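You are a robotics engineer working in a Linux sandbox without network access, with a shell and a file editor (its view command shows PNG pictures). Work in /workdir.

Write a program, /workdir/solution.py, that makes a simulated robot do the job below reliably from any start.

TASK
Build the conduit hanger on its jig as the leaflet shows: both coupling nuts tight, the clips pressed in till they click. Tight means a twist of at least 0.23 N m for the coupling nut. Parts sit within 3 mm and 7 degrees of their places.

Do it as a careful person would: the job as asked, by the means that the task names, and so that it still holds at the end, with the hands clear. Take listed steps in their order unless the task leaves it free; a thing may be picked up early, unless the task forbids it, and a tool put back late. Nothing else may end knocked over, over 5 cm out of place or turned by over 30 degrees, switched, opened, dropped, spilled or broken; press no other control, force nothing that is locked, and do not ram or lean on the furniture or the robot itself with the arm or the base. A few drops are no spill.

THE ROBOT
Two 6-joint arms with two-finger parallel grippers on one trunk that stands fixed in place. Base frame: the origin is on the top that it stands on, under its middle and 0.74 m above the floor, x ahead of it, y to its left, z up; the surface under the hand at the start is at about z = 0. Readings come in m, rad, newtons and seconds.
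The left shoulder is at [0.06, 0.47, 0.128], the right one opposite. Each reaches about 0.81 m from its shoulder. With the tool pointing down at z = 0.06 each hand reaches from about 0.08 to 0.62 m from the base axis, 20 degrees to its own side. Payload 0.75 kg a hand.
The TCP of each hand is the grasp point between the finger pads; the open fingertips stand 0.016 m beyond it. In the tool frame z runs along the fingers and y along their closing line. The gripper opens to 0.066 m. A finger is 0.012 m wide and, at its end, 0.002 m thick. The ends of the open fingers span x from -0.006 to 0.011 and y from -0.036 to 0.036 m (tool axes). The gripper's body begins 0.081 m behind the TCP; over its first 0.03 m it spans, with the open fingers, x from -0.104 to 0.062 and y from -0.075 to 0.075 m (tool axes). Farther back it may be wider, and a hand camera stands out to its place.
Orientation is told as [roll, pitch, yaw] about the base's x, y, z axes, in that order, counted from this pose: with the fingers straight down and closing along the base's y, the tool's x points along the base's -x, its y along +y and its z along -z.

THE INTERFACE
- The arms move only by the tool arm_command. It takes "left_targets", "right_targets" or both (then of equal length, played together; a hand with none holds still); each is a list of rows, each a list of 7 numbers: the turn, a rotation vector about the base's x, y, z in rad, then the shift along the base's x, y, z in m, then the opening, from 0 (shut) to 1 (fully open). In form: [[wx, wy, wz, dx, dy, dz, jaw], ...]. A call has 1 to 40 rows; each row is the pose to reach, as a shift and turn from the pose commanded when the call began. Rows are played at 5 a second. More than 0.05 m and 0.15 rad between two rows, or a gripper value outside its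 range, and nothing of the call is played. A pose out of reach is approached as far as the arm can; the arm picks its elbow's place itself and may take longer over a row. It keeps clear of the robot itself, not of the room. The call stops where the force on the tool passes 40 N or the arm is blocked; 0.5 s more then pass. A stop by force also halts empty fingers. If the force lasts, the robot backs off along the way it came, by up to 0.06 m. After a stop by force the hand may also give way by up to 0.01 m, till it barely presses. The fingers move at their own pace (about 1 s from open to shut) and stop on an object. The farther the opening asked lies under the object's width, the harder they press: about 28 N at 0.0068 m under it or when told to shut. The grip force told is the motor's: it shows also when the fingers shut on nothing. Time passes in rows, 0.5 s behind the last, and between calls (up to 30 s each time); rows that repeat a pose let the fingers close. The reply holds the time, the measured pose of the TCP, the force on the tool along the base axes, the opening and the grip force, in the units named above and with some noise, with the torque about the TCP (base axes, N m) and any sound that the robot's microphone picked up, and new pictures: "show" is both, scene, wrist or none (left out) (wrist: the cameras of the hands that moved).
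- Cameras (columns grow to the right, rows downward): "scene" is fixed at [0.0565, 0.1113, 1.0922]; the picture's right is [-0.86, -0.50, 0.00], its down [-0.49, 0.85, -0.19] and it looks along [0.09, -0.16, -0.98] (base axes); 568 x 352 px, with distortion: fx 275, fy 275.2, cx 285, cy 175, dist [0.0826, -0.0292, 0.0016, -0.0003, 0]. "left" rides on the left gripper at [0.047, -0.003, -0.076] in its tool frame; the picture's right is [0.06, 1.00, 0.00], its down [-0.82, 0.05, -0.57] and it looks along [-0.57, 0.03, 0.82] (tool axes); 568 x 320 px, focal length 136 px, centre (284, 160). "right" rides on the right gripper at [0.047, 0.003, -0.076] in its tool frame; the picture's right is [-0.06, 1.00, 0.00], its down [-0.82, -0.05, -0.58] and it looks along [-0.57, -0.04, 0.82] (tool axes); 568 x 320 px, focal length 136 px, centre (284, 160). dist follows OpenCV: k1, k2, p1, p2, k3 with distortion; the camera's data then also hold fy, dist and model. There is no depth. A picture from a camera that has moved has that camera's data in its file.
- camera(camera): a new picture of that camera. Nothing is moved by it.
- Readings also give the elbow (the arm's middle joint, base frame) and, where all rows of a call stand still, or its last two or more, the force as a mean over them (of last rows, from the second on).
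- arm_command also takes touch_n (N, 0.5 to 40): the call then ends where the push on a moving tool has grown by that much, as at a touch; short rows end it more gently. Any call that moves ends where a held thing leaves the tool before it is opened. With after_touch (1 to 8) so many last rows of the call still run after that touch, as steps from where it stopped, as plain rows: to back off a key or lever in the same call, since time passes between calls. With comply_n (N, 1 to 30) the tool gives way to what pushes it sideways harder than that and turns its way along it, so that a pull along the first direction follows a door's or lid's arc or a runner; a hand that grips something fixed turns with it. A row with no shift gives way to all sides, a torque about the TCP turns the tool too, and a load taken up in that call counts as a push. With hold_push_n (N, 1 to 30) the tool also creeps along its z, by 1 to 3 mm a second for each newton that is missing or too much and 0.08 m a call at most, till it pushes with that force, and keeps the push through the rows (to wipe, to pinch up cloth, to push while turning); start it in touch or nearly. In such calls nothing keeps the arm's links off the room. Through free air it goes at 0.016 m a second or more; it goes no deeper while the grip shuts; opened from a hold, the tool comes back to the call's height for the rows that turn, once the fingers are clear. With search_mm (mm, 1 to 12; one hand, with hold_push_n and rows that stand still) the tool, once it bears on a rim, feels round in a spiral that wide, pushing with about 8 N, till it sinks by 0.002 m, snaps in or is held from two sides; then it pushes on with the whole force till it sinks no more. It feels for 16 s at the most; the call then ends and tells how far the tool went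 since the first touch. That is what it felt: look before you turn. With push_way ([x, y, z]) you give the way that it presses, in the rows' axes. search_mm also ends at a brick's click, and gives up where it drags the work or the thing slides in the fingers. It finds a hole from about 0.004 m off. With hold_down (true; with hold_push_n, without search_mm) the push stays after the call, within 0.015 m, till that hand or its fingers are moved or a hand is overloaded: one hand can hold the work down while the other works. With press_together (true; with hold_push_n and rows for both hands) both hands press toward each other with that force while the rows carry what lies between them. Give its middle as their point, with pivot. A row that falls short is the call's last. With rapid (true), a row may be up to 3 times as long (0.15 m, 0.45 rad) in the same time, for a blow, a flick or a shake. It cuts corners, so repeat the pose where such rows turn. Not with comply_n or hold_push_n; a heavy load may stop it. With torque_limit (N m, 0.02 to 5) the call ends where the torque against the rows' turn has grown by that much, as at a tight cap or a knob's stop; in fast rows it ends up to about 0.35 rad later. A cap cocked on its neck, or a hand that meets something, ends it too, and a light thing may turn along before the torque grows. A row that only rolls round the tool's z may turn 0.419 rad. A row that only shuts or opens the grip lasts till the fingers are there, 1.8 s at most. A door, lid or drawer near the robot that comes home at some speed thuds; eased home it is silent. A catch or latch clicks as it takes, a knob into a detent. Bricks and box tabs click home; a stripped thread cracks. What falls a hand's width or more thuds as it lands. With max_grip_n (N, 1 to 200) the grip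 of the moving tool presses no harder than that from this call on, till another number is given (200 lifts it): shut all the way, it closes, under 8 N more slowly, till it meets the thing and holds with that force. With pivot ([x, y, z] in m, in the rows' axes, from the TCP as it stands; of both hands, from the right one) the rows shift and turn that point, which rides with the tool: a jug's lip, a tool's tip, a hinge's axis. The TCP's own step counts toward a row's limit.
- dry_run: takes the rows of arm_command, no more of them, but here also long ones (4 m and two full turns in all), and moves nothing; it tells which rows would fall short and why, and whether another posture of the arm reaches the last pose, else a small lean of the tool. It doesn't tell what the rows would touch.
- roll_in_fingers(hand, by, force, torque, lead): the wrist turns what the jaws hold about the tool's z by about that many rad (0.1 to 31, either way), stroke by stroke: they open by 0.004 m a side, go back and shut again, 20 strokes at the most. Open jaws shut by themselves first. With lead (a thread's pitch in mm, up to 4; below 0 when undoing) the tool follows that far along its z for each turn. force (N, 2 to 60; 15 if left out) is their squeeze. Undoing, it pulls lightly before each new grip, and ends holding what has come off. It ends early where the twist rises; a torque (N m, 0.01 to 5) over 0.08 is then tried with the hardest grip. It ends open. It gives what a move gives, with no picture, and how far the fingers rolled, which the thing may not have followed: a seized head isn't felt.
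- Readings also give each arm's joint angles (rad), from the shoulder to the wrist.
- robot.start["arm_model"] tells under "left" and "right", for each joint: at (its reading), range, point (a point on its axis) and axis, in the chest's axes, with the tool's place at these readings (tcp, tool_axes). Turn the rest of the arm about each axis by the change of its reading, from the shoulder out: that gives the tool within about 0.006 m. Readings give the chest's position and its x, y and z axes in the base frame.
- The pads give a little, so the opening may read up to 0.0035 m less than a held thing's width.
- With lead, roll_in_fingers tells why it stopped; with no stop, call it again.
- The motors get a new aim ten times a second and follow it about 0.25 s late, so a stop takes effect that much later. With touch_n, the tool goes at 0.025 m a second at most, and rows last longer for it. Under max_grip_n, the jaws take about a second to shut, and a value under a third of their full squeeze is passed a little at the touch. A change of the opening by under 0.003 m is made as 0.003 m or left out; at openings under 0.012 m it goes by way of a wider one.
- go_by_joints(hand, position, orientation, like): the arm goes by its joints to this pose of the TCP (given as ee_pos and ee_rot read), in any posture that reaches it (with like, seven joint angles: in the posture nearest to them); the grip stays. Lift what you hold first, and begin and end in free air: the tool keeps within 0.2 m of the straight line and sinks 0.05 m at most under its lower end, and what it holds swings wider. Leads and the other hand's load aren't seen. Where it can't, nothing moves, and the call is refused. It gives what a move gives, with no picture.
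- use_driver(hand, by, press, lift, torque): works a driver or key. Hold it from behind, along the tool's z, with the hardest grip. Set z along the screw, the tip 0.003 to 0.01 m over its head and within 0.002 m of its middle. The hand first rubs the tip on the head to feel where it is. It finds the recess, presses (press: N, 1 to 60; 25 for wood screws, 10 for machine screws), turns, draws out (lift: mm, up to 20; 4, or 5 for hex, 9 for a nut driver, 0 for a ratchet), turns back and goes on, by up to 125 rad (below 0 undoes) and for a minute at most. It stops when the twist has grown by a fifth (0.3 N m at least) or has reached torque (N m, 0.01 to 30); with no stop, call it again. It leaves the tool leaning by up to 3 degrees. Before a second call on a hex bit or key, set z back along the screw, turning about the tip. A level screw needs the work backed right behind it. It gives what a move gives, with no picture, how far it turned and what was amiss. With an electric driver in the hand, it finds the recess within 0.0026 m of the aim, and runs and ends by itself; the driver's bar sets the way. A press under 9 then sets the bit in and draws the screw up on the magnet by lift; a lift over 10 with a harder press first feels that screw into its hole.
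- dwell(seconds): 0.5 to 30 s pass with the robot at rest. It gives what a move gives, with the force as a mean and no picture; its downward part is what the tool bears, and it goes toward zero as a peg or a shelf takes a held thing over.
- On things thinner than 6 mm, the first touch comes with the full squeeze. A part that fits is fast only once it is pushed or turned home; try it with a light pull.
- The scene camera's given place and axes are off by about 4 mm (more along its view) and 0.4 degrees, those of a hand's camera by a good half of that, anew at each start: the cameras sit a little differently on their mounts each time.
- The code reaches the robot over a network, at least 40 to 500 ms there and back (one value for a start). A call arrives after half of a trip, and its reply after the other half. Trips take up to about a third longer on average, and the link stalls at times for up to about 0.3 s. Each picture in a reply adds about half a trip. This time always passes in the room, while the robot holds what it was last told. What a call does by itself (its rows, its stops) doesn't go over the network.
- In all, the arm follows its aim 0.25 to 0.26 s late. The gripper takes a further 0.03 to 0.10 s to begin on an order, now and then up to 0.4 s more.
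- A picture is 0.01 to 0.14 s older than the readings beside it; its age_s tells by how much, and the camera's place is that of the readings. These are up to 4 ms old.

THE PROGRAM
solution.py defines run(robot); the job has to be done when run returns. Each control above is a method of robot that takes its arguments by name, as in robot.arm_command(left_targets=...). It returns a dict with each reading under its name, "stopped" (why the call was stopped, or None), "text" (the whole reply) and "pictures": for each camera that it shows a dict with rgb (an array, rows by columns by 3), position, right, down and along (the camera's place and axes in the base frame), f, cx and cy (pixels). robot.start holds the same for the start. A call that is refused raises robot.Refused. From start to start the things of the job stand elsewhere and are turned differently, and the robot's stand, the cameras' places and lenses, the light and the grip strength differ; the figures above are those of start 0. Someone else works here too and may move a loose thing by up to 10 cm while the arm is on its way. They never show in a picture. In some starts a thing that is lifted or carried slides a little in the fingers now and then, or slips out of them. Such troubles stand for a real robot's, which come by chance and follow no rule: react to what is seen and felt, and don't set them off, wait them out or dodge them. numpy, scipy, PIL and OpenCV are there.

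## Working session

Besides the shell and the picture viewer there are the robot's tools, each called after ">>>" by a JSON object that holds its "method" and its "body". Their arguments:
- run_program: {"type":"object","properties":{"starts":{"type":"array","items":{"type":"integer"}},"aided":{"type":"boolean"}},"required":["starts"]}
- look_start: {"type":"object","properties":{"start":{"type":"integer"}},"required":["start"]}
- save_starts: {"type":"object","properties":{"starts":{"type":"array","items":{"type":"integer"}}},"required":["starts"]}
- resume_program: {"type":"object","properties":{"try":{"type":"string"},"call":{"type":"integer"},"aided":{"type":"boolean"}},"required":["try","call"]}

Start 0 reads:
time_s: 0.0
left_ee_pos: [0.3706, 0.1944, 0.2184]
left_ee_rot: [0.009, 0.008, 0.0]
left_wrist_force: [-0.5, 0.0, 1.0]
left_wrist_torque: [0.03, -0.04, 0.01]
left_finger_gap: 0.0661
left_gripper_force: 0.1
left_joint angles: [0.726, 0.199, 0.0, 1.346, 0.0, 1.609, 0.724]
left_elbow: [0.1481, 0.392, 0.41]
right_ee_pos: [0.3255, -0.1397, 0.243]
right_ee_rot: [-0.009, 0.005, 0.002]
right_wrist_force: [-0.3, 0.4, 0.0]
right_wrist_torque: [0.0, 0.04, 0.02]
right_finger_gap: 0.0661
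right_gripper_force: 0.0
right_joint angles: [0.894, 0.237, 0.0, 1.211, -0.002, 1.705, 0.892]
right_elbow: [0.14, -0.3699, 0.4058]
chest position: [-0.0, -0.0001, 0.1281]
chest axes: [[1.0, 0.0, 0.0], [0.0, 1.0, 0.0], [0.0, 0.0, 1.0]]
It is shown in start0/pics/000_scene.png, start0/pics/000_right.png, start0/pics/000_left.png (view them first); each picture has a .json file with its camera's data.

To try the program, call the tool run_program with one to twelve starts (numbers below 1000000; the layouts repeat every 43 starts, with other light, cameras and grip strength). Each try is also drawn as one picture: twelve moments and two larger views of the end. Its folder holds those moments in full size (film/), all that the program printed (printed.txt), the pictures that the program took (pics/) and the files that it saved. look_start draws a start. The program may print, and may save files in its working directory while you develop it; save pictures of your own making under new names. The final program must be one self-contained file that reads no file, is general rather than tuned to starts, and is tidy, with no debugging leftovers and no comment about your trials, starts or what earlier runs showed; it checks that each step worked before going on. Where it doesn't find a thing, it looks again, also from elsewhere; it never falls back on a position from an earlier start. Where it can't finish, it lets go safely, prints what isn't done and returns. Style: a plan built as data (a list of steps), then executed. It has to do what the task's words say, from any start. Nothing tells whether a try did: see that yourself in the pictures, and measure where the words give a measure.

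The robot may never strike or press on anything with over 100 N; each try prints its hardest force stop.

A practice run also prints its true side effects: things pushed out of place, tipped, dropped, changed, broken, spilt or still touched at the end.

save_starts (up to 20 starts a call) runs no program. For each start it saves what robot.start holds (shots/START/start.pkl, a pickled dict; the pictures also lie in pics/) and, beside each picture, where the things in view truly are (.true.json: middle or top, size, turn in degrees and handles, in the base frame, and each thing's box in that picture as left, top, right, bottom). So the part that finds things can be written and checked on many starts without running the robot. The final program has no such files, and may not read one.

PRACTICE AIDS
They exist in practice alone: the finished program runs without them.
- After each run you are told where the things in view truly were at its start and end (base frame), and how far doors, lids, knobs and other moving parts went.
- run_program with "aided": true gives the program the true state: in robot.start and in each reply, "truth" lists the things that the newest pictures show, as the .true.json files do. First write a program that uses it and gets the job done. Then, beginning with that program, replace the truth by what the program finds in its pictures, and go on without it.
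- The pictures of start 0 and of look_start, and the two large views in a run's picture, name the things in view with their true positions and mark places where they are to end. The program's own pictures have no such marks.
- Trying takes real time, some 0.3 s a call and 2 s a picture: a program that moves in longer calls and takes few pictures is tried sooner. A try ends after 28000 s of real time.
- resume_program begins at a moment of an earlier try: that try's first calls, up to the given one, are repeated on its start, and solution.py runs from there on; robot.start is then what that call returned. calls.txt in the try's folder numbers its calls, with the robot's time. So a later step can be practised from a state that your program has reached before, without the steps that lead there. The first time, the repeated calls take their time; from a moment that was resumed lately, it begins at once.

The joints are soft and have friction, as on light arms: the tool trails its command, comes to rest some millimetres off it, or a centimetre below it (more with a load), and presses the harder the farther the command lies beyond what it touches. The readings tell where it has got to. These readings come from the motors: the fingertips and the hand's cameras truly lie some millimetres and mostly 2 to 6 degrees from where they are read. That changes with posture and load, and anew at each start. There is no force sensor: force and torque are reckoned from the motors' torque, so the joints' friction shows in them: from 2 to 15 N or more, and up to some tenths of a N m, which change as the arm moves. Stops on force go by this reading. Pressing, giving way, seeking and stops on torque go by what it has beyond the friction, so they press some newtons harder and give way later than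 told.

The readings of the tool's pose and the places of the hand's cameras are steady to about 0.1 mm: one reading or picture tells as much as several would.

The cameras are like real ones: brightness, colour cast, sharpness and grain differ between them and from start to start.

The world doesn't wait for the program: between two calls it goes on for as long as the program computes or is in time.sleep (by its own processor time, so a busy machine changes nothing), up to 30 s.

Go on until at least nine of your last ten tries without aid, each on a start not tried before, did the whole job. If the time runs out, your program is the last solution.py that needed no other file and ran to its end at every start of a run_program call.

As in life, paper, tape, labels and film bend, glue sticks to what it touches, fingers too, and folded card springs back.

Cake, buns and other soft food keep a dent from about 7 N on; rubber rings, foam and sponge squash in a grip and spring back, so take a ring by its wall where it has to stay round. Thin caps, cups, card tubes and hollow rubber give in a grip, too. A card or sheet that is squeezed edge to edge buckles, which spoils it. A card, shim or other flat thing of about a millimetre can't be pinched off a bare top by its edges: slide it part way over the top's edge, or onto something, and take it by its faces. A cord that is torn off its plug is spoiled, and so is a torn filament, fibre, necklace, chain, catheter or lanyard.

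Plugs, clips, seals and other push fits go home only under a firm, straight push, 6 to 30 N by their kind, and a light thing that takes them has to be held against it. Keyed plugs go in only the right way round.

```bash
cd /workdir; ls -laR . | head -50; cat start0/pics/*.json
```

```text
.:
total 16
drwxr-xr-x  4 agent agent 4096 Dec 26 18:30 .
drwxr-xr-x 22 root  root  4096 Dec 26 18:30 ..
drwxr-xr-x  2 agent agent 4096 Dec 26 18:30 pics
drwxr-xr-x  3 agent agent 4096 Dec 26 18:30 start0

./pics:
total 8
drwxr-xr-x 2 agent agent 4096 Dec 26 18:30 .
drwxr-xr-x 4 agent agent 4096 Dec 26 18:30 ..

./start0:
total 12
drwxr-xr-x 3 agent agent 4096 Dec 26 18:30 .
drwxr-xr-x 4 agent agent 4096 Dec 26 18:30 ..
drwxr-xr-x 2 agent agent 4096 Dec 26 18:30 pics

./start0/pics:
total 868
drwxr-xr-x 2 agent agent   4096 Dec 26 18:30 .
drwxr-xr-x 3 agent agent   4096 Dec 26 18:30 ..
-rw-r--r-- 1 agent agent    198 Jan  1  1970 000_left.json
-rw-r--r-- 1 agent agent 288054 Jan  1  1970 000_left.png
-rw-r--r-- 1 agent agent    201 Jan  1  1970 000_right.json
-rw-r--r-- 1 agent agent 290121 Jan  1  1970 000_right.png
-rw-r--r-- 1 agent agent    278 Jan  1  1970 000_scene.json
-rw-r--r-- 1 agent agent 284036 Jan  1  1970 000_scene.png
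{"position": [0.3229, 0.1905, 0.2947], "right": [-0.0592, 0.9982, 0.0089], "down": [0.8222, 0.0436, 0.5676], "along": [0.5663, 0.0409, -0.8232], "f": 136.1, "cx": 284.0, "cy": 160.0, "age_s": 0.112}{"position": [0.2789, -0.1367, 0.3178], "right": [0.0588, 0.9982, -0.0097], "down": [0.8199, -0.0427, 0.5708], "along": [0.5694, -0.0415, -0.8211], "f": 136.1, "cx": 284.0, "cy": 160.0, "age_s": 0.111}{"position": [0.0565, 0.1113, 1.0922], "right": [-0.8639, -0.5036, 0.0], "down": [-0.4946, 0.8485, -0.1882], "along": [0.0948, -0.1626, -0.9821], "f": 275.0, "cx": 285.0, "cy": 175.0, "fy": 275.2, "dist": [0.0826, -0.0292, 0.0016, -0.0003, 0], "model": "radial", "age_s": 0.119}
```

View /workdir/start0/pics/000_scene.png

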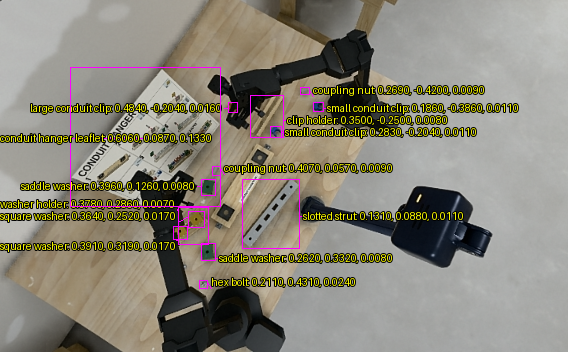

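View /workdir/start0/pics/000_right.png

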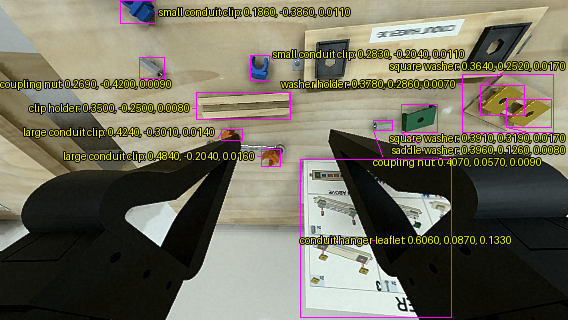

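View /workdir/start0/pics/000_left.png

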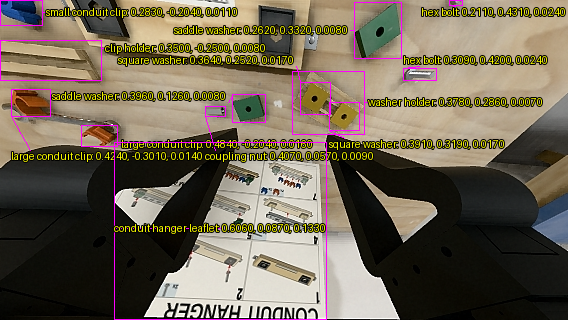

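>>> {"method": "save_starts", "body": {"starts": [0,1,2,3,4,5,6,7,8,9,10,11,12,13,14,15,16,17,18,19]}}

```text
shots/0: start.pkl, pics/000_scene.true.json, pics/000_right.true.json, pics/000_left.true.json
shots/1: start.pkl, pics/000_scene.true.json, pics/000_right.true.json, pics/000_left.true.json
shots/2: start.pkl, pics/000_scene.true.json, pics/000_right.true.json, pics/000_left.true.json
shots/3: start.pkl, pics/000_scene.true.json, pics/000_right.true.json, pics/000_left.true.json
shots/4: start.pkl, pics/000_scene.true.json, pics/000_right.true.json, pics/000_left.true.json
shots/5: start.pkl, pics/000_scene.true.json, pics/000_right.true.json, pics/000_left.true.json
shots/6: start.pkl, pics/000_scene.true.json, pics/000_right.true.json, pics/000_left.true.json
shots/7: start.pkl, pics/000_scene.true.json, pics/000_right.true.json, pics/000_left.true.json
shots/8: start.pkl, pics/000_scene.true.json, pics/000_right.true.json, pics/000_left.true.json
shots/9: start.pkl, pics/000_scene.true.json, pics/000_right.true.json, pics/000_left.true.json
shots/10: start.pkl, pics/000_scene.true.json, pics/000_right.true.json, pics/000_left.true.json
shots/11: start.pkl, pics/000_scene.true.json, pics/000_right.true.json, pics/000_left.true.json
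shots/12: start.pkl, pics/000_scene.true.json, pics/000_right.true.json, pics/000_left.true.json
shots/13: start.pkl, pics/000_scene.true.json, pics/000_right.true.json, pics/000_left.true.json
shots/14: start.pkl, pics/000_scene.true.json, pics/000_right.true.json, pics/000_left.true.json
shots/15: start.pkl, pics/000_scene.true.json, pics/000_right.true.json, pics/000_left.true.json
shots/16: start.pkl, pics/000_scene.true.json, pics/000_right.true.json, pics/000_left.true.json
shots/17: start.pkl, pics/000_scene.true.json, pics/000_right.true.json, pics/000_left.true.json
shots/18: start.pkl, pics/000_scene.true.json, pics/000_right.true.json, pics/000_left.true.json
shots/19: start.pkl, pics/000_scene.true.json, pics/000_right.true.json, pics/000_left.true.json
```

>>> {"method": "look_start", "body": {"start": 1}}

```text
time_s: 0.0
left_ee_pos: [0.3566, 0.3254, 0.2611]
left_ee_rot: [0.005, 0.005, -0.002]
left_wrist_force: [-0.4, 0.3, 0.3]
left_wrist_torque: [-0.01, 0.01, -0.01]
left_finger_gap: 0.066
left_gripper_force: 0.0
left_joint angles: [0.454, -0.087, 0.0, 1.562, -0.002, 1.676, 0.452]
left_elbow: [0.09, 0.4559, 0.432]
right_ee_pos: [0.289, -0.02, 0.2173]
right_ee_rot: [-0.012, 0.009, 0.002]
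right_wrist_force: [0.7, 0.8, -0.3]
right_wrist_torque: [-0.03, 0.01, 0.01]
right_finger_gap: 0.066
right_gripper_force: 0.1
right_joint angles: [1.1, 0.593, 0.0, 0.73, 0.003, 1.834, 1.098]
right_elbow: [0.1591, -0.2772, 0.344]
chest position: [-0.0, -0.0001, 0.1278]
chest axes: [[1.0, 0.0, 0.0], [0.0, 1.0, 0.0], [0.0, 0.0, 1.0]]
pictures: runs/002_start1/pics/000_scene.png, runs/002_start1/pics/000_right.png, runs/002_start1/pics/000_left.png
```

```bash
cd /workdir; ls -R shots/0; cat shots/0/pics/*.true.json; nproc; free -g; python -c "
import pickle
d=pickle.load(open('shots/0/start.pkl','rb'))
for k,v in d.items():
    if k=='pictures':
        for c,p in v.items(): print(c,{a:(b.shape if a=='rgb' else b) for a,b in p.items()})
    else: print(k,v)
"; pip list 2>/dev/null
```

```text
shots/0:
pics
start.pkl

shots/0/pics:
000_left.json
000_left.png
000_left.true.json
000_right.json
000_right.png
000_right.true.json
000_scene.json
000_scene.png
000_scene.true.json
{"time_s": 0.0, "things": [{"name": "slotted strut", "centre": [0.131, 0.088, 0.011], "size": [0.3, 0.041, 0.021], "yaw": -98.0, "tilt": 0, "foot_top_z": [0.0, 0.021]}, {"name": "hex bolt", "centre": [0.309, 0.42, 0.024], "size": [0.017, 0.02, 0.048], "yaw": 68.0, "tilt": 0, "foot_top_z": [0.0, 0.048], "box": [403, 68, 436, 80]}, {"name": "square washer", "centre": [0.391, 0.319, 0.017], "size": [0.041, 0.041, 0.006], "yaw": -112.0, "tilt": 0, "foot_top_z": [0.014, 0.02], "box": [329, 102, 359, 130]}, {"name": "saddle washer", "centre": [0.262, 0.332, 0.008], "size": [0.04, 0.052, 0.016], "yaw": 40.0, "tilt": 0, "foot_top_z": [0.0, 0.016], "box": [354, 2, 401, 58]}, {"name": "hex bolt", "centre": [0.211, 0.431, 0.024], "size": [0.017, 0.02, 0.048], "yaw": 157.0, "tilt": 0, "foot_top_z": [0.0, 0.048], "box":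 [449, 0, 462, 5]}, {"name": "square washer", "centre": [0.364, 0.252, 0.017], "size": [0.041, 0.041, 0.006], "yaw": -112.0, "tilt": 0, "foot_top_z": [0.014, 0.02], "box": [300, 82, 330, 114]}, {"name": "saddle washer", "centre": [0.396, 0.126, 0.008], "size": [0.04, 0.052, 0.016], "yaw": -161.0, "tilt": 0, "foot_top_z": [0.0, 0.016], "box": [232, 94, 265, 122]}, {"name": "coupling nut", "centre": [0.269, -0.42, 0.009], "size": [0.017, 0.02, 0.03], "yaw": -135.0, "tilt": 90, "foot_top_z": [0.0, 0.017]}, {"name": "coupling nut", "centre": [0.407, 0.057, 0.009], "size": [0.017, 0.02, 0.03], "yaw": -84.0, "tilt": 90, "foot_top_z": [0.0, 0.017], "box": [205, 106, 225, 116]}, {"name": "small conduit clip", "centre": [0.186, -0.386, 0.011], "size": [0.031, 0.022, 0.036], "yaw": -65.0, "tilt": 90, "foot_top_z": [0.0, 0.022]}, {"name": "large conduit clip", "centre": [0.424, -0.301, 0.014], "size": [0.038, 0.022, 0.041], "yaw": 132.0, "tilt": 74, "foot_top_z": [-0.002, 0.03], "box": [11, 89, 50, 116]}, {"name": "large conduit clip", "centre": [0.484, -0.204, 0.016], "size": [0.038, 0.022, 0.041], "yaw": 31.0, "tilt": 97, "foot_top_z": [-0.001, 0.033], "box": [81, 125, 117, 146]}, {"name": "small conduit clip", "centre": [0.283, -0.204, 0.011], "size": [0.031, 0.022, 0.036], "yaw": -102.0, "tilt": 90, "foot_top_z": [0.0, 0.022], "box": [0, 0, 42, 25]}, {"name": "washer holder", "centre": [0.378, 0.286, 0.007], "size": [0.13, 0.07, 0.014], "yaw": -112.0, "tilt": 0, "foot_top_z": [0.0, 0.014], "box": [292, 71, 364, 134]}, {"name": "clip holder", "centre": [0.35, -0.25, 0.008], "size": [0.2, 0.044, 0.015], "yaw": -90.0, "tilt": 0, "foot_top_z": [0.0, 0.015], "box": [0, 40, 101, 80]}, {"name": "conduit hanger leaflet", "centre": [0.606, 0.087, 0.133], "size": [0.42, 0.193, 0.265], "yaw":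 -93.0, "tilt": 0, "foot_top_z": [0.0, 0.265], "box": [114, 142, 326, 319]}]}{"time_s": 0.0, "things": [{"name": "slotted strut", "centre": [0.131, 0.088, 0.011], "size": [0.3, 0.041, 0.021], "yaw": -98.0, "tilt": 0, "foot_top_z": [0.0, 0.021]}, {"name": "hex bolt", "centre": [0.309, 0.42, 0.024], "size": [0.017, 0.02, 0.048], "yaw": 68.0, "tilt": 0, "foot_top_z": [0.0, 0.048]}, {"name": "square washer", "centre": [0.391, 0.319, 0.017], "size": [0.041, 0.041, 0.006], "yaw": -112.0, "tilt": 0, "foot_top_z": [0.014, 0.02], "box": [506, 99, 551, 127]}, {"name": "saddle washer", "centre": [0.262, 0.332, 0.008], "size": [0.04, 0.052, 0.016], "yaw": 40.0, "tilt": 0, "foot_top_z": [0.0, 0.016]}, {"name": "hex bolt", "centre": [0.211, 0.431, 0.024], "size": [0.017, 0.02, 0.048], "yaw": 157.0, "tilt": 0, "foot_top_z": [0.0, 0.048]}, {"name": "square washer", "centre": [0.364, 0.252, 0.017], "size": [0.041, 0.041, 0.006], "yaw": -112.0, "tilt": 0, "foot_top_z": [0.014, 0.02], "box": [480, 85, 524, 115]}, {"name": "saddle washer", "centre": [0.396, 0.126, 0.008], "size": [0.04, 0.052, 0.016], "yaw": -161.0, "tilt": 0, "foot_top_z": [0.0, 0.016], "box": [401, 104, 437, 132]}, {"name": "coupling nut", "centre": [0.269, -0.42, 0.009], "size": [0.017, 0.02, 0.03], "yaw": -135.0, "tilt": 90, "foot_top_z": [0.0, 0.017], "box": [139, 57, 164, 78]}, {"name": "coupling nut", "centre": [0.407, 0.057, 0.009], "size": [0.017, 0.02, 0.03], "yaw": -84.0, "tilt": 90, "foot_top_z": [0.0, 0.017], "box": [373, 120, 392, 130]}, {"name": "small conduit clip", "centre": [0.186, -0.386, 0.011], "size": [0.031, 0.022, 0.036], "yaw": -65.0, "tilt": 90, "foot_top_z": [0.0, 0.022], "box": [120, 0, 155, 23]}, {"name": "large conduit clip", "centre": [0.424, -0.301, 0.014], "size": [0.038, 0.022, 0.041], "yaw":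 132.0, "tilt": 74, "foot_top_z": [-0.002, 0.03], "box": [221, 129, 242, 140]}, {"name": "large conduit clip", "centre": [0.484, -0.204, 0.016], "size": [0.038, 0.022, 0.041], "yaw": 31.0, "tilt": 97, "foot_top_z": [-0.001, 0.033], "box": [261, 149, 280, 166]}, {"name": "small conduit clip", "centre": [0.283, -0.204, 0.011], "size": [0.031, 0.022, 0.036], "yaw": -102.0, "tilt": 90, "foot_top_z": [0.0, 0.022], "box": [250, 55, 269, 80]}, {"name": "washer holder", "centre": [0.378, 0.286, 0.007], "size": [0.13, 0.07, 0.014], "yaw": -112.0, "tilt": 0, "foot_top_z": [0.0, 0.014], "box": [462, 74, 553, 132]}, {"name": "clip holder", "centre": [0.35, -0.25, 0.008], "size": [0.2, 0.044, 0.015], "yaw": -90.0, "tilt": 0, "foot_top_z": [0.0, 0.015], "box": [196, 92, 290, 119]}, {"name": "conduit hanger leaflet", "centre": [0.606, 0.087, 0.133], "size": [0.42, 0.193, 0.265], "yaw": -93.0, "tilt": 0, "foot_top_z": [0.0, 0.265], "box": [300, 159, 451, 317]}]}{"time_s": 0.0, "things": [{"name": "slotted strut", "centre": [0.131, 0.088, 0.011], "size": [0.3, 0.041, 0.021], "yaw": -98.0, "tilt": 0, "foot_top_z": [0.0, 0.021], "box": [242, 179, 299, 248]}, {"name": "hex bolt", "centre": [0.309, 0.42, 0.024], "size": [0.017, 0.02, 0.048], "yaw": 68.0, "tilt": 0, "foot_top_z": [0.0, 0.048]}, {"name": "square washer", "centre": [0.391, 0.319, 0.017], "size": [0.041, 0.041, 0.006], "yaw": -112.0, "tilt": 0, "foot_top_z": [0.014, 0.02], "box": [173, 226, 187, 239]}, {"name": "saddle washer", "centre": [0.262, 0.332, 0.008], "size": [0.04, 0.052, 0.016], "yaw": 40.0, "tilt": 0, "foot_top_z": [0.0, 0.016], "box": [201, 243, 215, 260]}, {"name": "hex bolt", "centre": [0.211, 0.431, 0.024], "size": [0.017, 0.02, 0.048], "yaw": 157.0, "tilt": 0, "foot_top_z": [0.0, 0.048], "box": [199, 280, 207, 288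]}, {"name": "square washer", "centre": [0.364, 0.252, 0.017], "size": [0.041, 0.041, 0.006], "yaw": -112.0, "tilt": 0, "foot_top_z": [0.014, 0.02], "box": [188, 211, 204, 227]}, {"name": "saddle washer", "centre": [0.396, 0.126, 0.008], "size": [0.04, 0.052, 0.016], "yaw": -161.0, "tilt": 0, "foot_top_z": [0.0, 0.016], "box": [201, 179, 215, 195]}, {"name": "coupling nut", "centre": [0.269, -0.42, 0.009], "size": [0.017, 0.02, 0.03], "yaw": -135.0, "tilt": 90, "foot_top_z": [0.0, 0.017], "box": [300, 87, 309, 94]}, {"name": "coupling nut", "centre": [0.407, 0.057, 0.009], "size": [0.017, 0.02, 0.03], "yaw": -84.0, "tilt": 90, "foot_top_z": [0.0, 0.017], "box": [212, 166, 220, 175]}, {"name": "small conduit clip", "centre": [0.186, -0.386, 0.011], "size": [0.031, 0.022, 0.036], "yaw": -65.0, "tilt": 90, "foot_top_z": [0.0, 0.022], "box": [313, 102, 323, 111]}, {"name": "large conduit clip", "centre": [0.424, -0.301, 0.014], "size": [0.038, 0.022, 0.041], "yaw": 132.0, "tilt": 74, "foot_top_z": [-0.002, 0.03]}, {"name": "large conduit clip", "centre": [0.484, -0.204, 0.016], "size": [0.038, 0.022, 0.041], "yaw": 31.0, "tilt": 97, "foot_top_z": [-0.001, 0.033], "box": [228, 102, 237, 112]}, {"name": "small conduit clip", "centre": [0.283, -0.204, 0.011], "size": [0.031, 0.022, 0.036], "yaw": -102.0, "tilt": 90, "foot_top_z": [0.0, 0.022], "box": [270, 126, 281, 137]}, {"name": "washer holder", "centre": [0.378, 0.286, 0.007], "size": [0.13, 0.07, 0.014], "yaw": -112.0, "tilt": 0, "foot_top_z": [0.0, 0.014], "box": [178, 207, 208, 244]}, {"name": "clip holder", "centre": [0.35, -0.25, 0.008], "size": [0.2, 0.044, 0.015], "yaw": -90.0, "tilt": 0, "foot_top_z": [0.0, 0.015], "box": [250, 95, 283, 137]}, {"name": "conduit hanger leaflet", "centre": [0.606, 0.087, 0.133], "size":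 [0.42, 0.193, 0.265], "yaw": -93.0, "tilt": 0, "foot_top_z": [0.0, 0.265], "box": [70, 67, 220, 206]}]}2
               total        used        free      shared  buff/cache   available
Mem:               3           0           3           0           0           3
Swap:              0           0           0
stopped None
text time_s: 0.0
left_ee_pos: [0.3706, 0.1944, 0.2184]
left_ee_rot: [0.009, 0.008, 0.0]
left_wrist_force: [-0.5, 0.0, 1.0]
left_wrist_torque: [0.03, -0.04, 0.01]
left_finger_gap: 0.0661
left_gripper_force: 0.1
left_joint angles: [0.726, 0.199, 0.0, 1.346, 0.0, 1.609, 0.724]
left_elbow: [0.1481, 0.392, 0.41]
right_ee_pos: [0.3255, -0.1397, 0.243]
right_ee_rot: [-0.009, 0.005, 0.002]
right_wrist_force: [-0.3, 0.4, 0.0]
right_wrist_torque: [0.0, 0.04, 0.02]
right_finger_gap: 0.0661
right_gripper_force: 0.0
right_joint angles: [0.894, 0.237, 0.0, 1.211, -0.002, 1.705, 0.892]
right_elbow: [0.14, -0.3699, 0.4058]
chest position: [-0.0, -0.0001, 0.1281]
chest axes: [[1.0, 0.0, 0.0], [0.0, 1.0, 0.0], [0.0, 0.0, 1.0]]
time_s 0.0
left_ee_pos [0.3706, 0.1944, 0.2184]
left_ee_rot [0.009, 0.008, 0.0]
left_wrist_force [-0.5, 0.0, 1.0]
left_wrist_torque [0.03, -0.04, 0.01]
left_finger_gap 0.0661
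left_gripper_force 0.1
left_joint angles [0.726, 0.199, 0.0, 1.346, 0.0, 1.609, 0.724]
left_elbow [0.1481, 0.392, 0.41]
right_ee_pos [0.3255, -0.1397, 0.243]
right_ee_rot [-0.009, 0.005, 0.002]
right_wrist_force [-0.3, 0.4, 0.0]
right_wrist_torque [0.0, 0.04, 0.02]
right_finger_gap 0.0661
right_gripper_force 0.0
right_joint angles [0.894, 0.237, 0.0, 1.211, -0.002, 1.705, 0.892]
right_elbow [0.14, -0.3699, 0.4058]
chest position [-0.0, -0.0001, 0.1281]
chest axes [[1.0, 0.0, 0.0], [0.0, 1.0, 0.0], [0.0, 0.0, 1.0]]
scene {'position': array([0.0565, 0.1113, 1.0922]), 'right': array([-0.8639, -0.5036,  0.    ]), 'down': array([-0.4946,  0.8485, -0.1882]), 'along': array([ 0.0948, -0.1626, -0.9821]), 'f': 275.0, 'cx': 285.0, 'cy': 175.0, 'fy': 275.2, 'dist': array([ 0.0826, -0.0292,  0.0016, -0.0003,  0.    ]), 'model': 'radial', 'age_s': 0.119, 'rgb': (352, 568, 3)}
right {'position': array([ 0.2789, -0.1367,  0.3178]), 'right': array([ 0.0588,  0.9982, -0.0097]), 'down': array([ 0.8199, -0.0427,  0.5708]), 'along': array([ 0.5694, -0.0415, -0.8211]), 'f': 136.1, 'cx': 284.0, 'cy': 160.0, 'age_s': 0.111, 'rgb': (320, 568, 3)}
left {'position': array([0.3229, 0.1905, 0.2947]), 'right': array([-0.0592,  0.9982,  0.0089]), 'down': array([0.8222, 0.0436, 0.5676]), 'along': array([ 0.5663,  0.0409, -0.8232]), 'f': 136.1, 'cx': 284.0, 'cy': 160.0, 'age_s': 0.112, 'rgb': (320, 568, 3)}
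arm_model {'left': {'at': [0.72571, 0.19967, 0.0, 1.34495, 0.00035, 1.61007, 0.72449], 'range': [[-3.05433, 3.05433], [-1.81514, 1.22173], [0.0, 0.0], [0.03491, 3.10669], [-3.05433, 3.05433], [-1.8326, 2.19911], [-3.05433, 3.05433]], 'point': [[0.06, 0.47, -0.048], [0.06, 0.47, 0.0], [0.06, 0.47, 0.0], [0.1482, 0.3918, 0.2823], [0.2977, 0.2591, 0.2875], [0.3725, 0.1928, 0.2902], [0.3715, 0.1937, 0.1854]], 'axis': [[0.0, 0.0, -1.0], [0.6636, 0.7481, 0.0], [0.0, 0.0, 0.0], [0.6636, 0.7481, 0.0], [-0.7478, 0.6634, -0.0263], [0.6636, 0.7481, -0.0003], [0.0098, -0.0084, 0.9999]], 'slides': [False, False, False, False, False, False, False], 'tcp': [0.3706, 0.1945, 0.0904], 'tool_axes': [[-1.0, 0.0004, 0.0091], [0.0004, 1.0, 0.0084], [-0.0091, 0.0084, -0.9999]]}, 'right': {'at': [0.89448, 0.23649, 0.0, 1.21039, -0.00122, 1.70554, 0.89204], 'range': [[-3.05433, 3.05433], [-1.81514, 1.22173], [0.0, 0.0], [0.03491, 3.10669], [-3.05433, 3.05433], [-1.8326, 2.19911], [-3.05433, 3.05433]], 'point': [[0.06, -0.47, -0.048], [0.06, -0.47, 0.0], [0.06, -0.47, 0.0], [0.1402, -0.37, 0.2777], [0.2645, -0.2153, 0.3024], [0.3266, -0.1379, 0.3148], [0.326, -0.1388, 0.2101]], 'axis': [[0.0, 0.0, 1.0], [-0.7799, 0.626, 0.0], [0.0, 0.0, 0.0], [-0.7799, 0.626, 0.0], [0.6212, 0.7739, 0.1235], [-0.7798, 0.6261, -0.0012], [-0.0059, -0.0093, -0.9999]], 'slides': [False, False, False, False, False, False, False], 'tcp': [0.3255, -0.1397, 0.1151], 'tool_axes': [[-1.0, -0.0014, 0.0052], [-0.0014, 1.0, -0.0092], [-0.0051, -0.0093, -0.9999]]}}
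```

View /workdir/runs/002_start1/pics/000_scene.png

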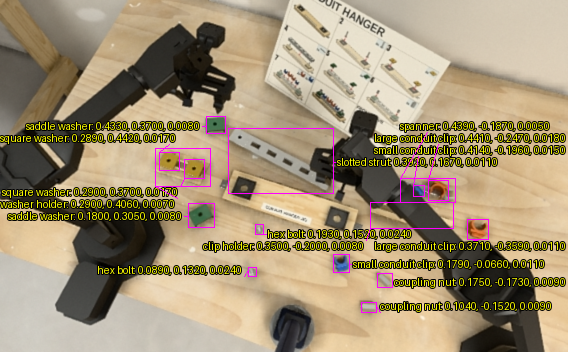

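```bash
cd /workdir; mkdir -p v; cat > tools.py <<'E'
import pickle, numpy as np, cv2, json
from PIL import Image
def load(s): return pickle.load(open(f'/workdir/shots/{s}/start.pkl','rb'))
def truth(s): 
    out={}
    for c in ('scene','left','right'):
        for t in json.load(open(f'/workdir/shots/{s}/pics/000_{c}.true.json'))['things']:
            out[(t['name'],tuple(t['centre']))]=t
    return list(out.values())
def up(img,k): return cv2.resize(img,None,fx=k,fy=k,interpolation=cv2.INTER_CUBIC)
def save(img,name): Image.fromarray(img).save('/workdir/v/'+name)
def grid(imgs,n):
    h=max(i.shape[0] for i in imgs); w=max(i.shape[1] for i in imgs)
    rows=(len(imgs)+n-1)//n
    out=np.zeros((rows*h,n*w,3),np.uint8)
    for k,i in enumerate(imgs):
        out[(k//n)*h:(k//n)*h+i.shape[0],(k%n)*w:(k%n)*w+i.shape[1]]=i
    return out
E
python -c "
from tools import *
ims=[]
for s in range(12):
    d=load(s); ims.append(d['pictures']['scene']['rgb'])
    p=d['pictures']['scene']; print(s,p['position'],p['along'],p['f'],p['rgb'].shape, d['pictures']['left']['f'], d['pictures']['left']['rgb'].shape, d['arm_model']['left']['point'][1])
save(grid(ims,3),'a.png')
save(up(load(1)['pictures']['scene']['rgb'],3),'b.png')
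"; python -V; python -c "import cv2,scipy,numpy;print(cv2.__version__,scipy.__version__,numpy.__version__)"; python -c "import torch"; python -c "import sklearn"; python -c "import mujoco"; python -c "import matplotlib"; which gcc
```

```text
0 [0.0565 0.1113 1.0922] [ 0.0948 -0.1626 -0.9821] 275.0 (352, 568, 3) 136.1 (320, 568, 3) [0.06, 0.47, 0.0]
1 [-0.0531 -0.0022  1.0514] [ 0.357   0.1214 -0.9262] 424.9 (352, 568, 3) 136.1 (320, 568, 3) [0.06, 0.47, 0.0]
2 [0.0726 0.2332 1.0777] [ 0.1442 -0.1348 -0.9803] 304.0 (352, 568, 3) 136.1 (320, 568, 3) [0.06, 0.47, 0.0]
3 [-0.0827 -0.0601  1.1399] [ 0.292   0.0264 -0.9561] 390.0 (352, 568, 3) 136.1 (320, 568, 3) [0.06, 0.47, 0.0]
4 [-0.2947 -0.3855  0.8822] [ 0.5173  0.4129 -0.7496] 459.7 (352, 568, 3) 136.1 (320, 568, 3) [0.06, 0.47, 0.0]
5 [-0.0389 -0.2738  1.0628] [ 0.2454  0.1546 -0.957 ] 345.5 (352, 568, 3) 136.1 (320, 568, 3) [0.06, 0.47, 0.0]
6 [ 0.0478 -0.1048  1.072 ] [ 0.213  -0.0281 -0.9766] 438.3 (352, 568, 3) 136.1 (320, 568, 3) [0.06, 0.47, 0.0]
7 [ 0.091  -0.0278  1.0738] [ 0.0903  0.064  -0.9939] 317.1 (352, 568, 3) 136.1 (320, 568, 3) [0.06, 0.47, 0.0]
8 [-0.1261  0.0672  1.1154] [ 0.3811 -0.0704 -0.9219] 456.5 (352, 568, 3) 136.1 (320, 568, 3) [0.06, 0.47, 0.0]
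9 [-0.3488  0.4979  0.6728] [ 0.6058 -0.4941 -0.6236] 462.9 (352, 568, 3) 136.1 (320, 568, 3) [0.06, 0.47, 0.0]
10 [-0.1085  0.0544  1.4242] [ 0.2215 -0.0946 -0.9706] 445.4 (352, 568, 3) 136.1 (320, 568, 3) [0.06, 0.47, 0.0]
11 [ 0.0145 -0.1436  1.1071] [ 0.1954  0.1473 -0.9696] 288.9 (352, 568, 3) 136.1 (320, 568, 3) [0.06, 0.47, 0.0]
Python 3.13.15
4.12.0 1.16.1 2.3.5Traceback (most recent call last):
  File "<string>", line 1, in <module>
    import torch
ModuleNotFoundError: No module named 'torch'
Traceback (most recent call last):
  File "<string>", line 1, in <module>
    import sklearn
ModuleNotFoundError: No module named 'sklearn'
Traceback (most recent call last):
  File "<string>", line 1, in <module>
    import matplotlib
ModuleNotFoundError: No module named 'matplotlib'
which: no gcc in (/usr/local/sbin:/usr/local/bin:/usr/sbin:/usr/bin:/sbin:/bin)
```

View /workdir/v/a.png

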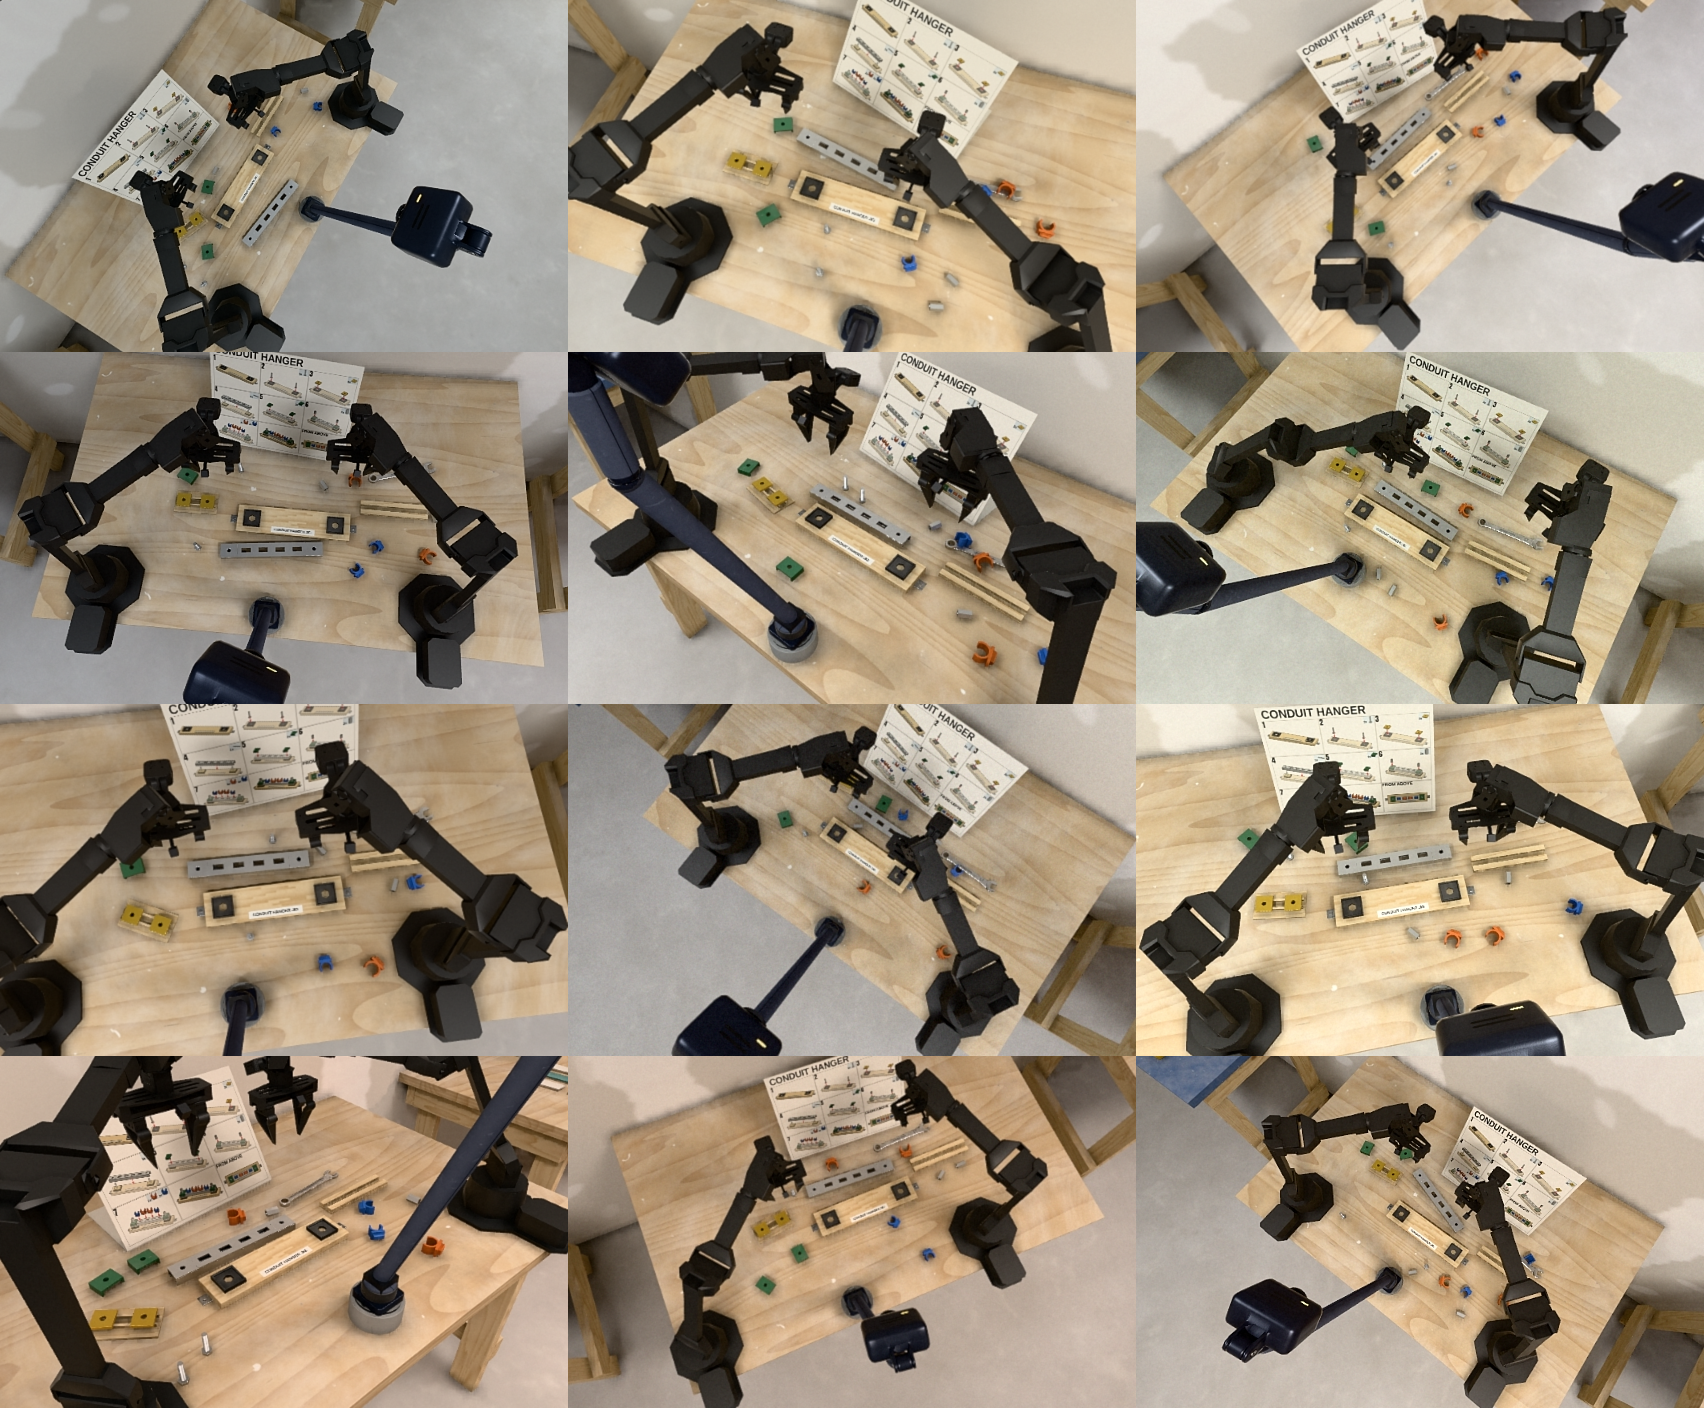

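View /workdir/v/b.png

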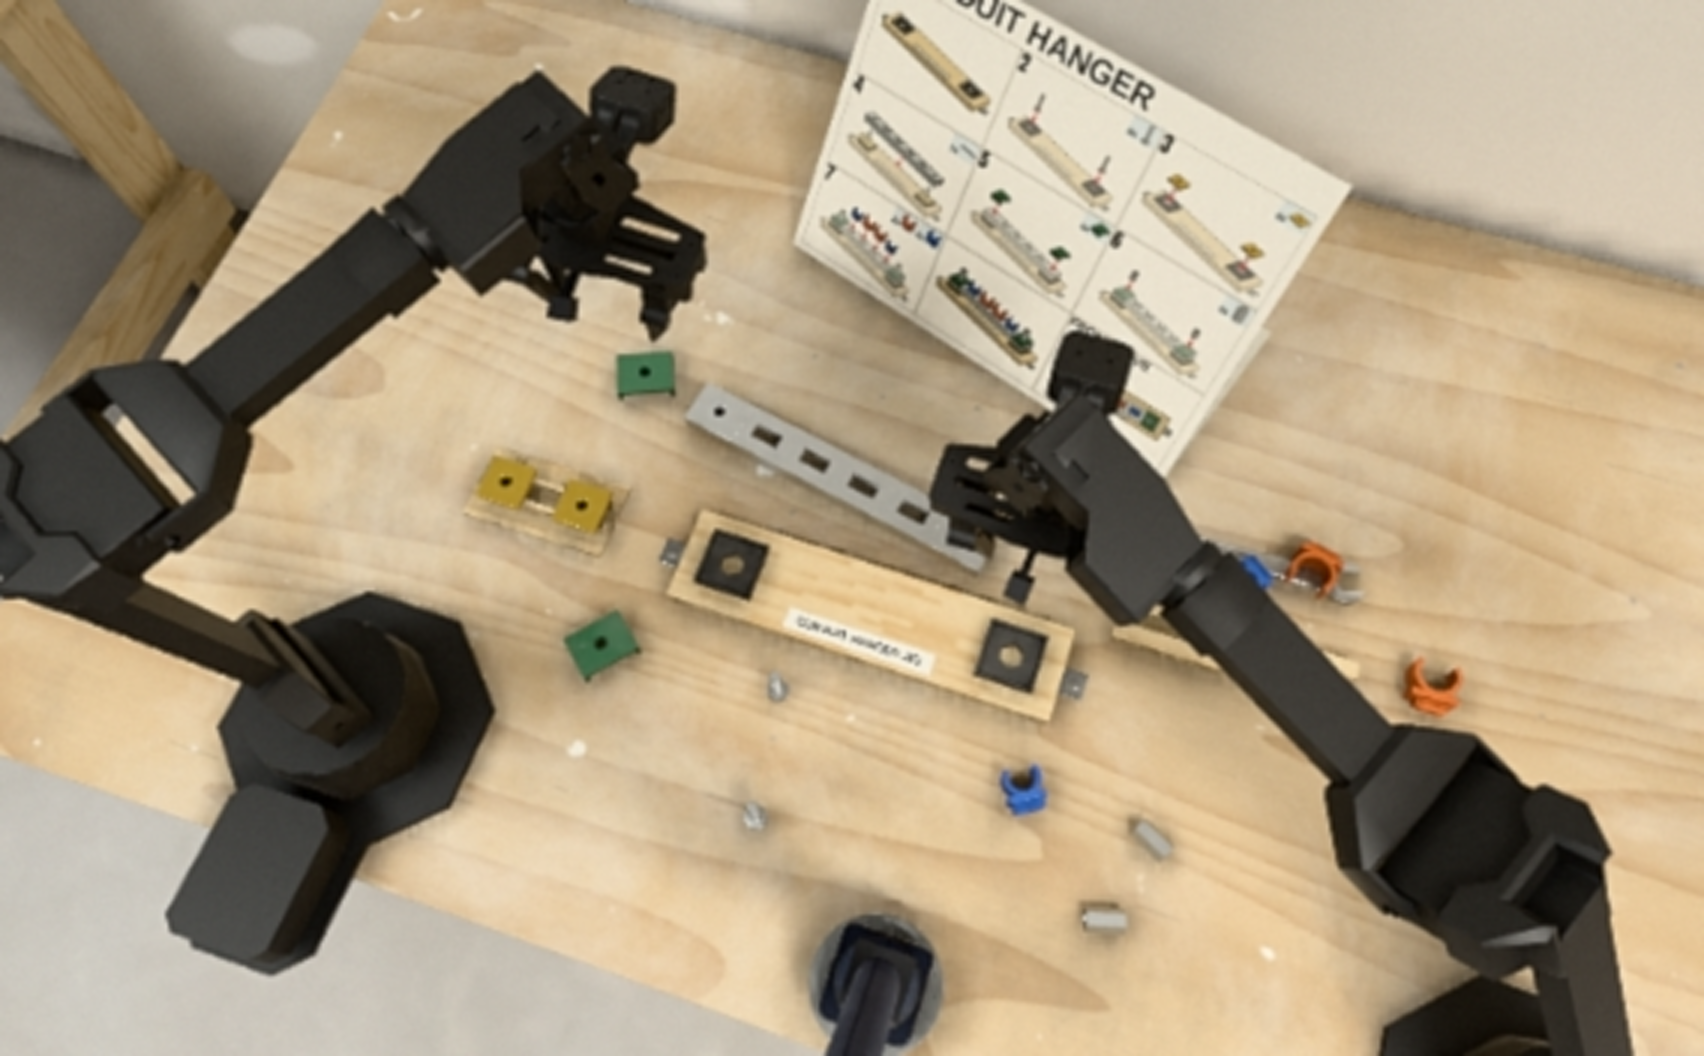

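>>> {"method": "save_starts", "body": {"starts": [20,21,22,23,24,25,26,27,28,29,30,31,32,33,34,35,36,37,38,39]}}

```text
shots/20: start.pkl, pics/000_scene.true.json, pics/000_right.true.json, pics/000_left.true.json
shots/21: start.pkl, pics/000_scene.true.json, pics/000_right.true.json, pics/000_left.true.json
shots/22: start.pkl, pics/000_scene.true.json, pics/000_right.true.json, pics/000_left.true.json
shots/23: start.pkl, pics/000_scene.true.json, pics/000_right.true.json, pics/000_left.true.json
shots/24: start.pkl, pics/000_scene.true.json, pics/000_right.true.json, pics/000_left.true.json
shots/25: start.pkl, pics/000_scene.true.json, pics/000_right.true.json, pics/000_left.true.json
shots/26: start.pkl, pics/000_scene.true.json, pics/000_right.true.json, pics/000_left.true.json
shots/27: start.pkl, pics/000_scene.true.json, pics/000_right.true.json, pics/000_left.true.json
shots/28: start.pkl, pics/000_scene.true.json, pics/000_right.true.json, pics/000_left.true.json
shots/29: start.pkl, pics/000_scene.true.json, pics/000_right.true.json, pics/000_left.true.json
shots/30: start.pkl, pics/000_scene.true.json, pics/000_right.true.json, pics/000_left.true.json
shots/31: start.pkl, pics/000_scene.true.json, pics/000_right.true.json, pics/000_left.true.json
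shots/32: start.pkl, pics/000_scene.true.json, pics/000_right.true.json, pics/000_left.true.json
shots/33: start.pkl, pics/000_scene.true.json, pics/000_right.true.json, pics/000_left.true.json
shots/34: start.pkl, pics/000_scene.true.json, pics/000_right.true.json, pics/000_left.true.json
shots/35: start.pkl, pics/000_scene.true.json, pics/000_right.true.json, pics/000_left.true.json
shots/36: start.pkl, pics/000_scene.true.json, pics/000_right.true.json, pics/000_left.true.json
shots/37: start.pkl, pics/000_scene.true.json, pics/000_right.true.json, pics/000_left.true.json
shots/38: start.pkl, pics/000_scene.true.json, pics/000_right.true.json, pics/000_left.true.json
shots/39: start.pkl, pics/000_scene.true.json, pics/000_right.true.json, pics/000_left.true.json
```

>>> {"method": "save_starts", "body": {"starts": [40,41,42,43,44,45]}}

```text
shots/40: start.pkl, pics/000_scene.true.json, pics/000_right.true.json, pics/000_left.true.json
shots/41: start.pkl, pics/000_scene.true.json, pics/000_right.true.json, pics/000_left.true.json
shots/42: start.pkl, pics/000_scene.true.json, pics/000_right.true.json, pics/000_left.true.json
shots/43: start.pkl, pics/000_scene.true.json, pics/000_right.true.json, pics/000_left.true.json
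shots/44: start.pkl, pics/000_scene.true.json, pics/000_right.true.json, pics/000_left.true.json
shots/45: start.pkl, pics/000_scene.true.json, pics/000_right.true.json, pics/000_left.true.json
```

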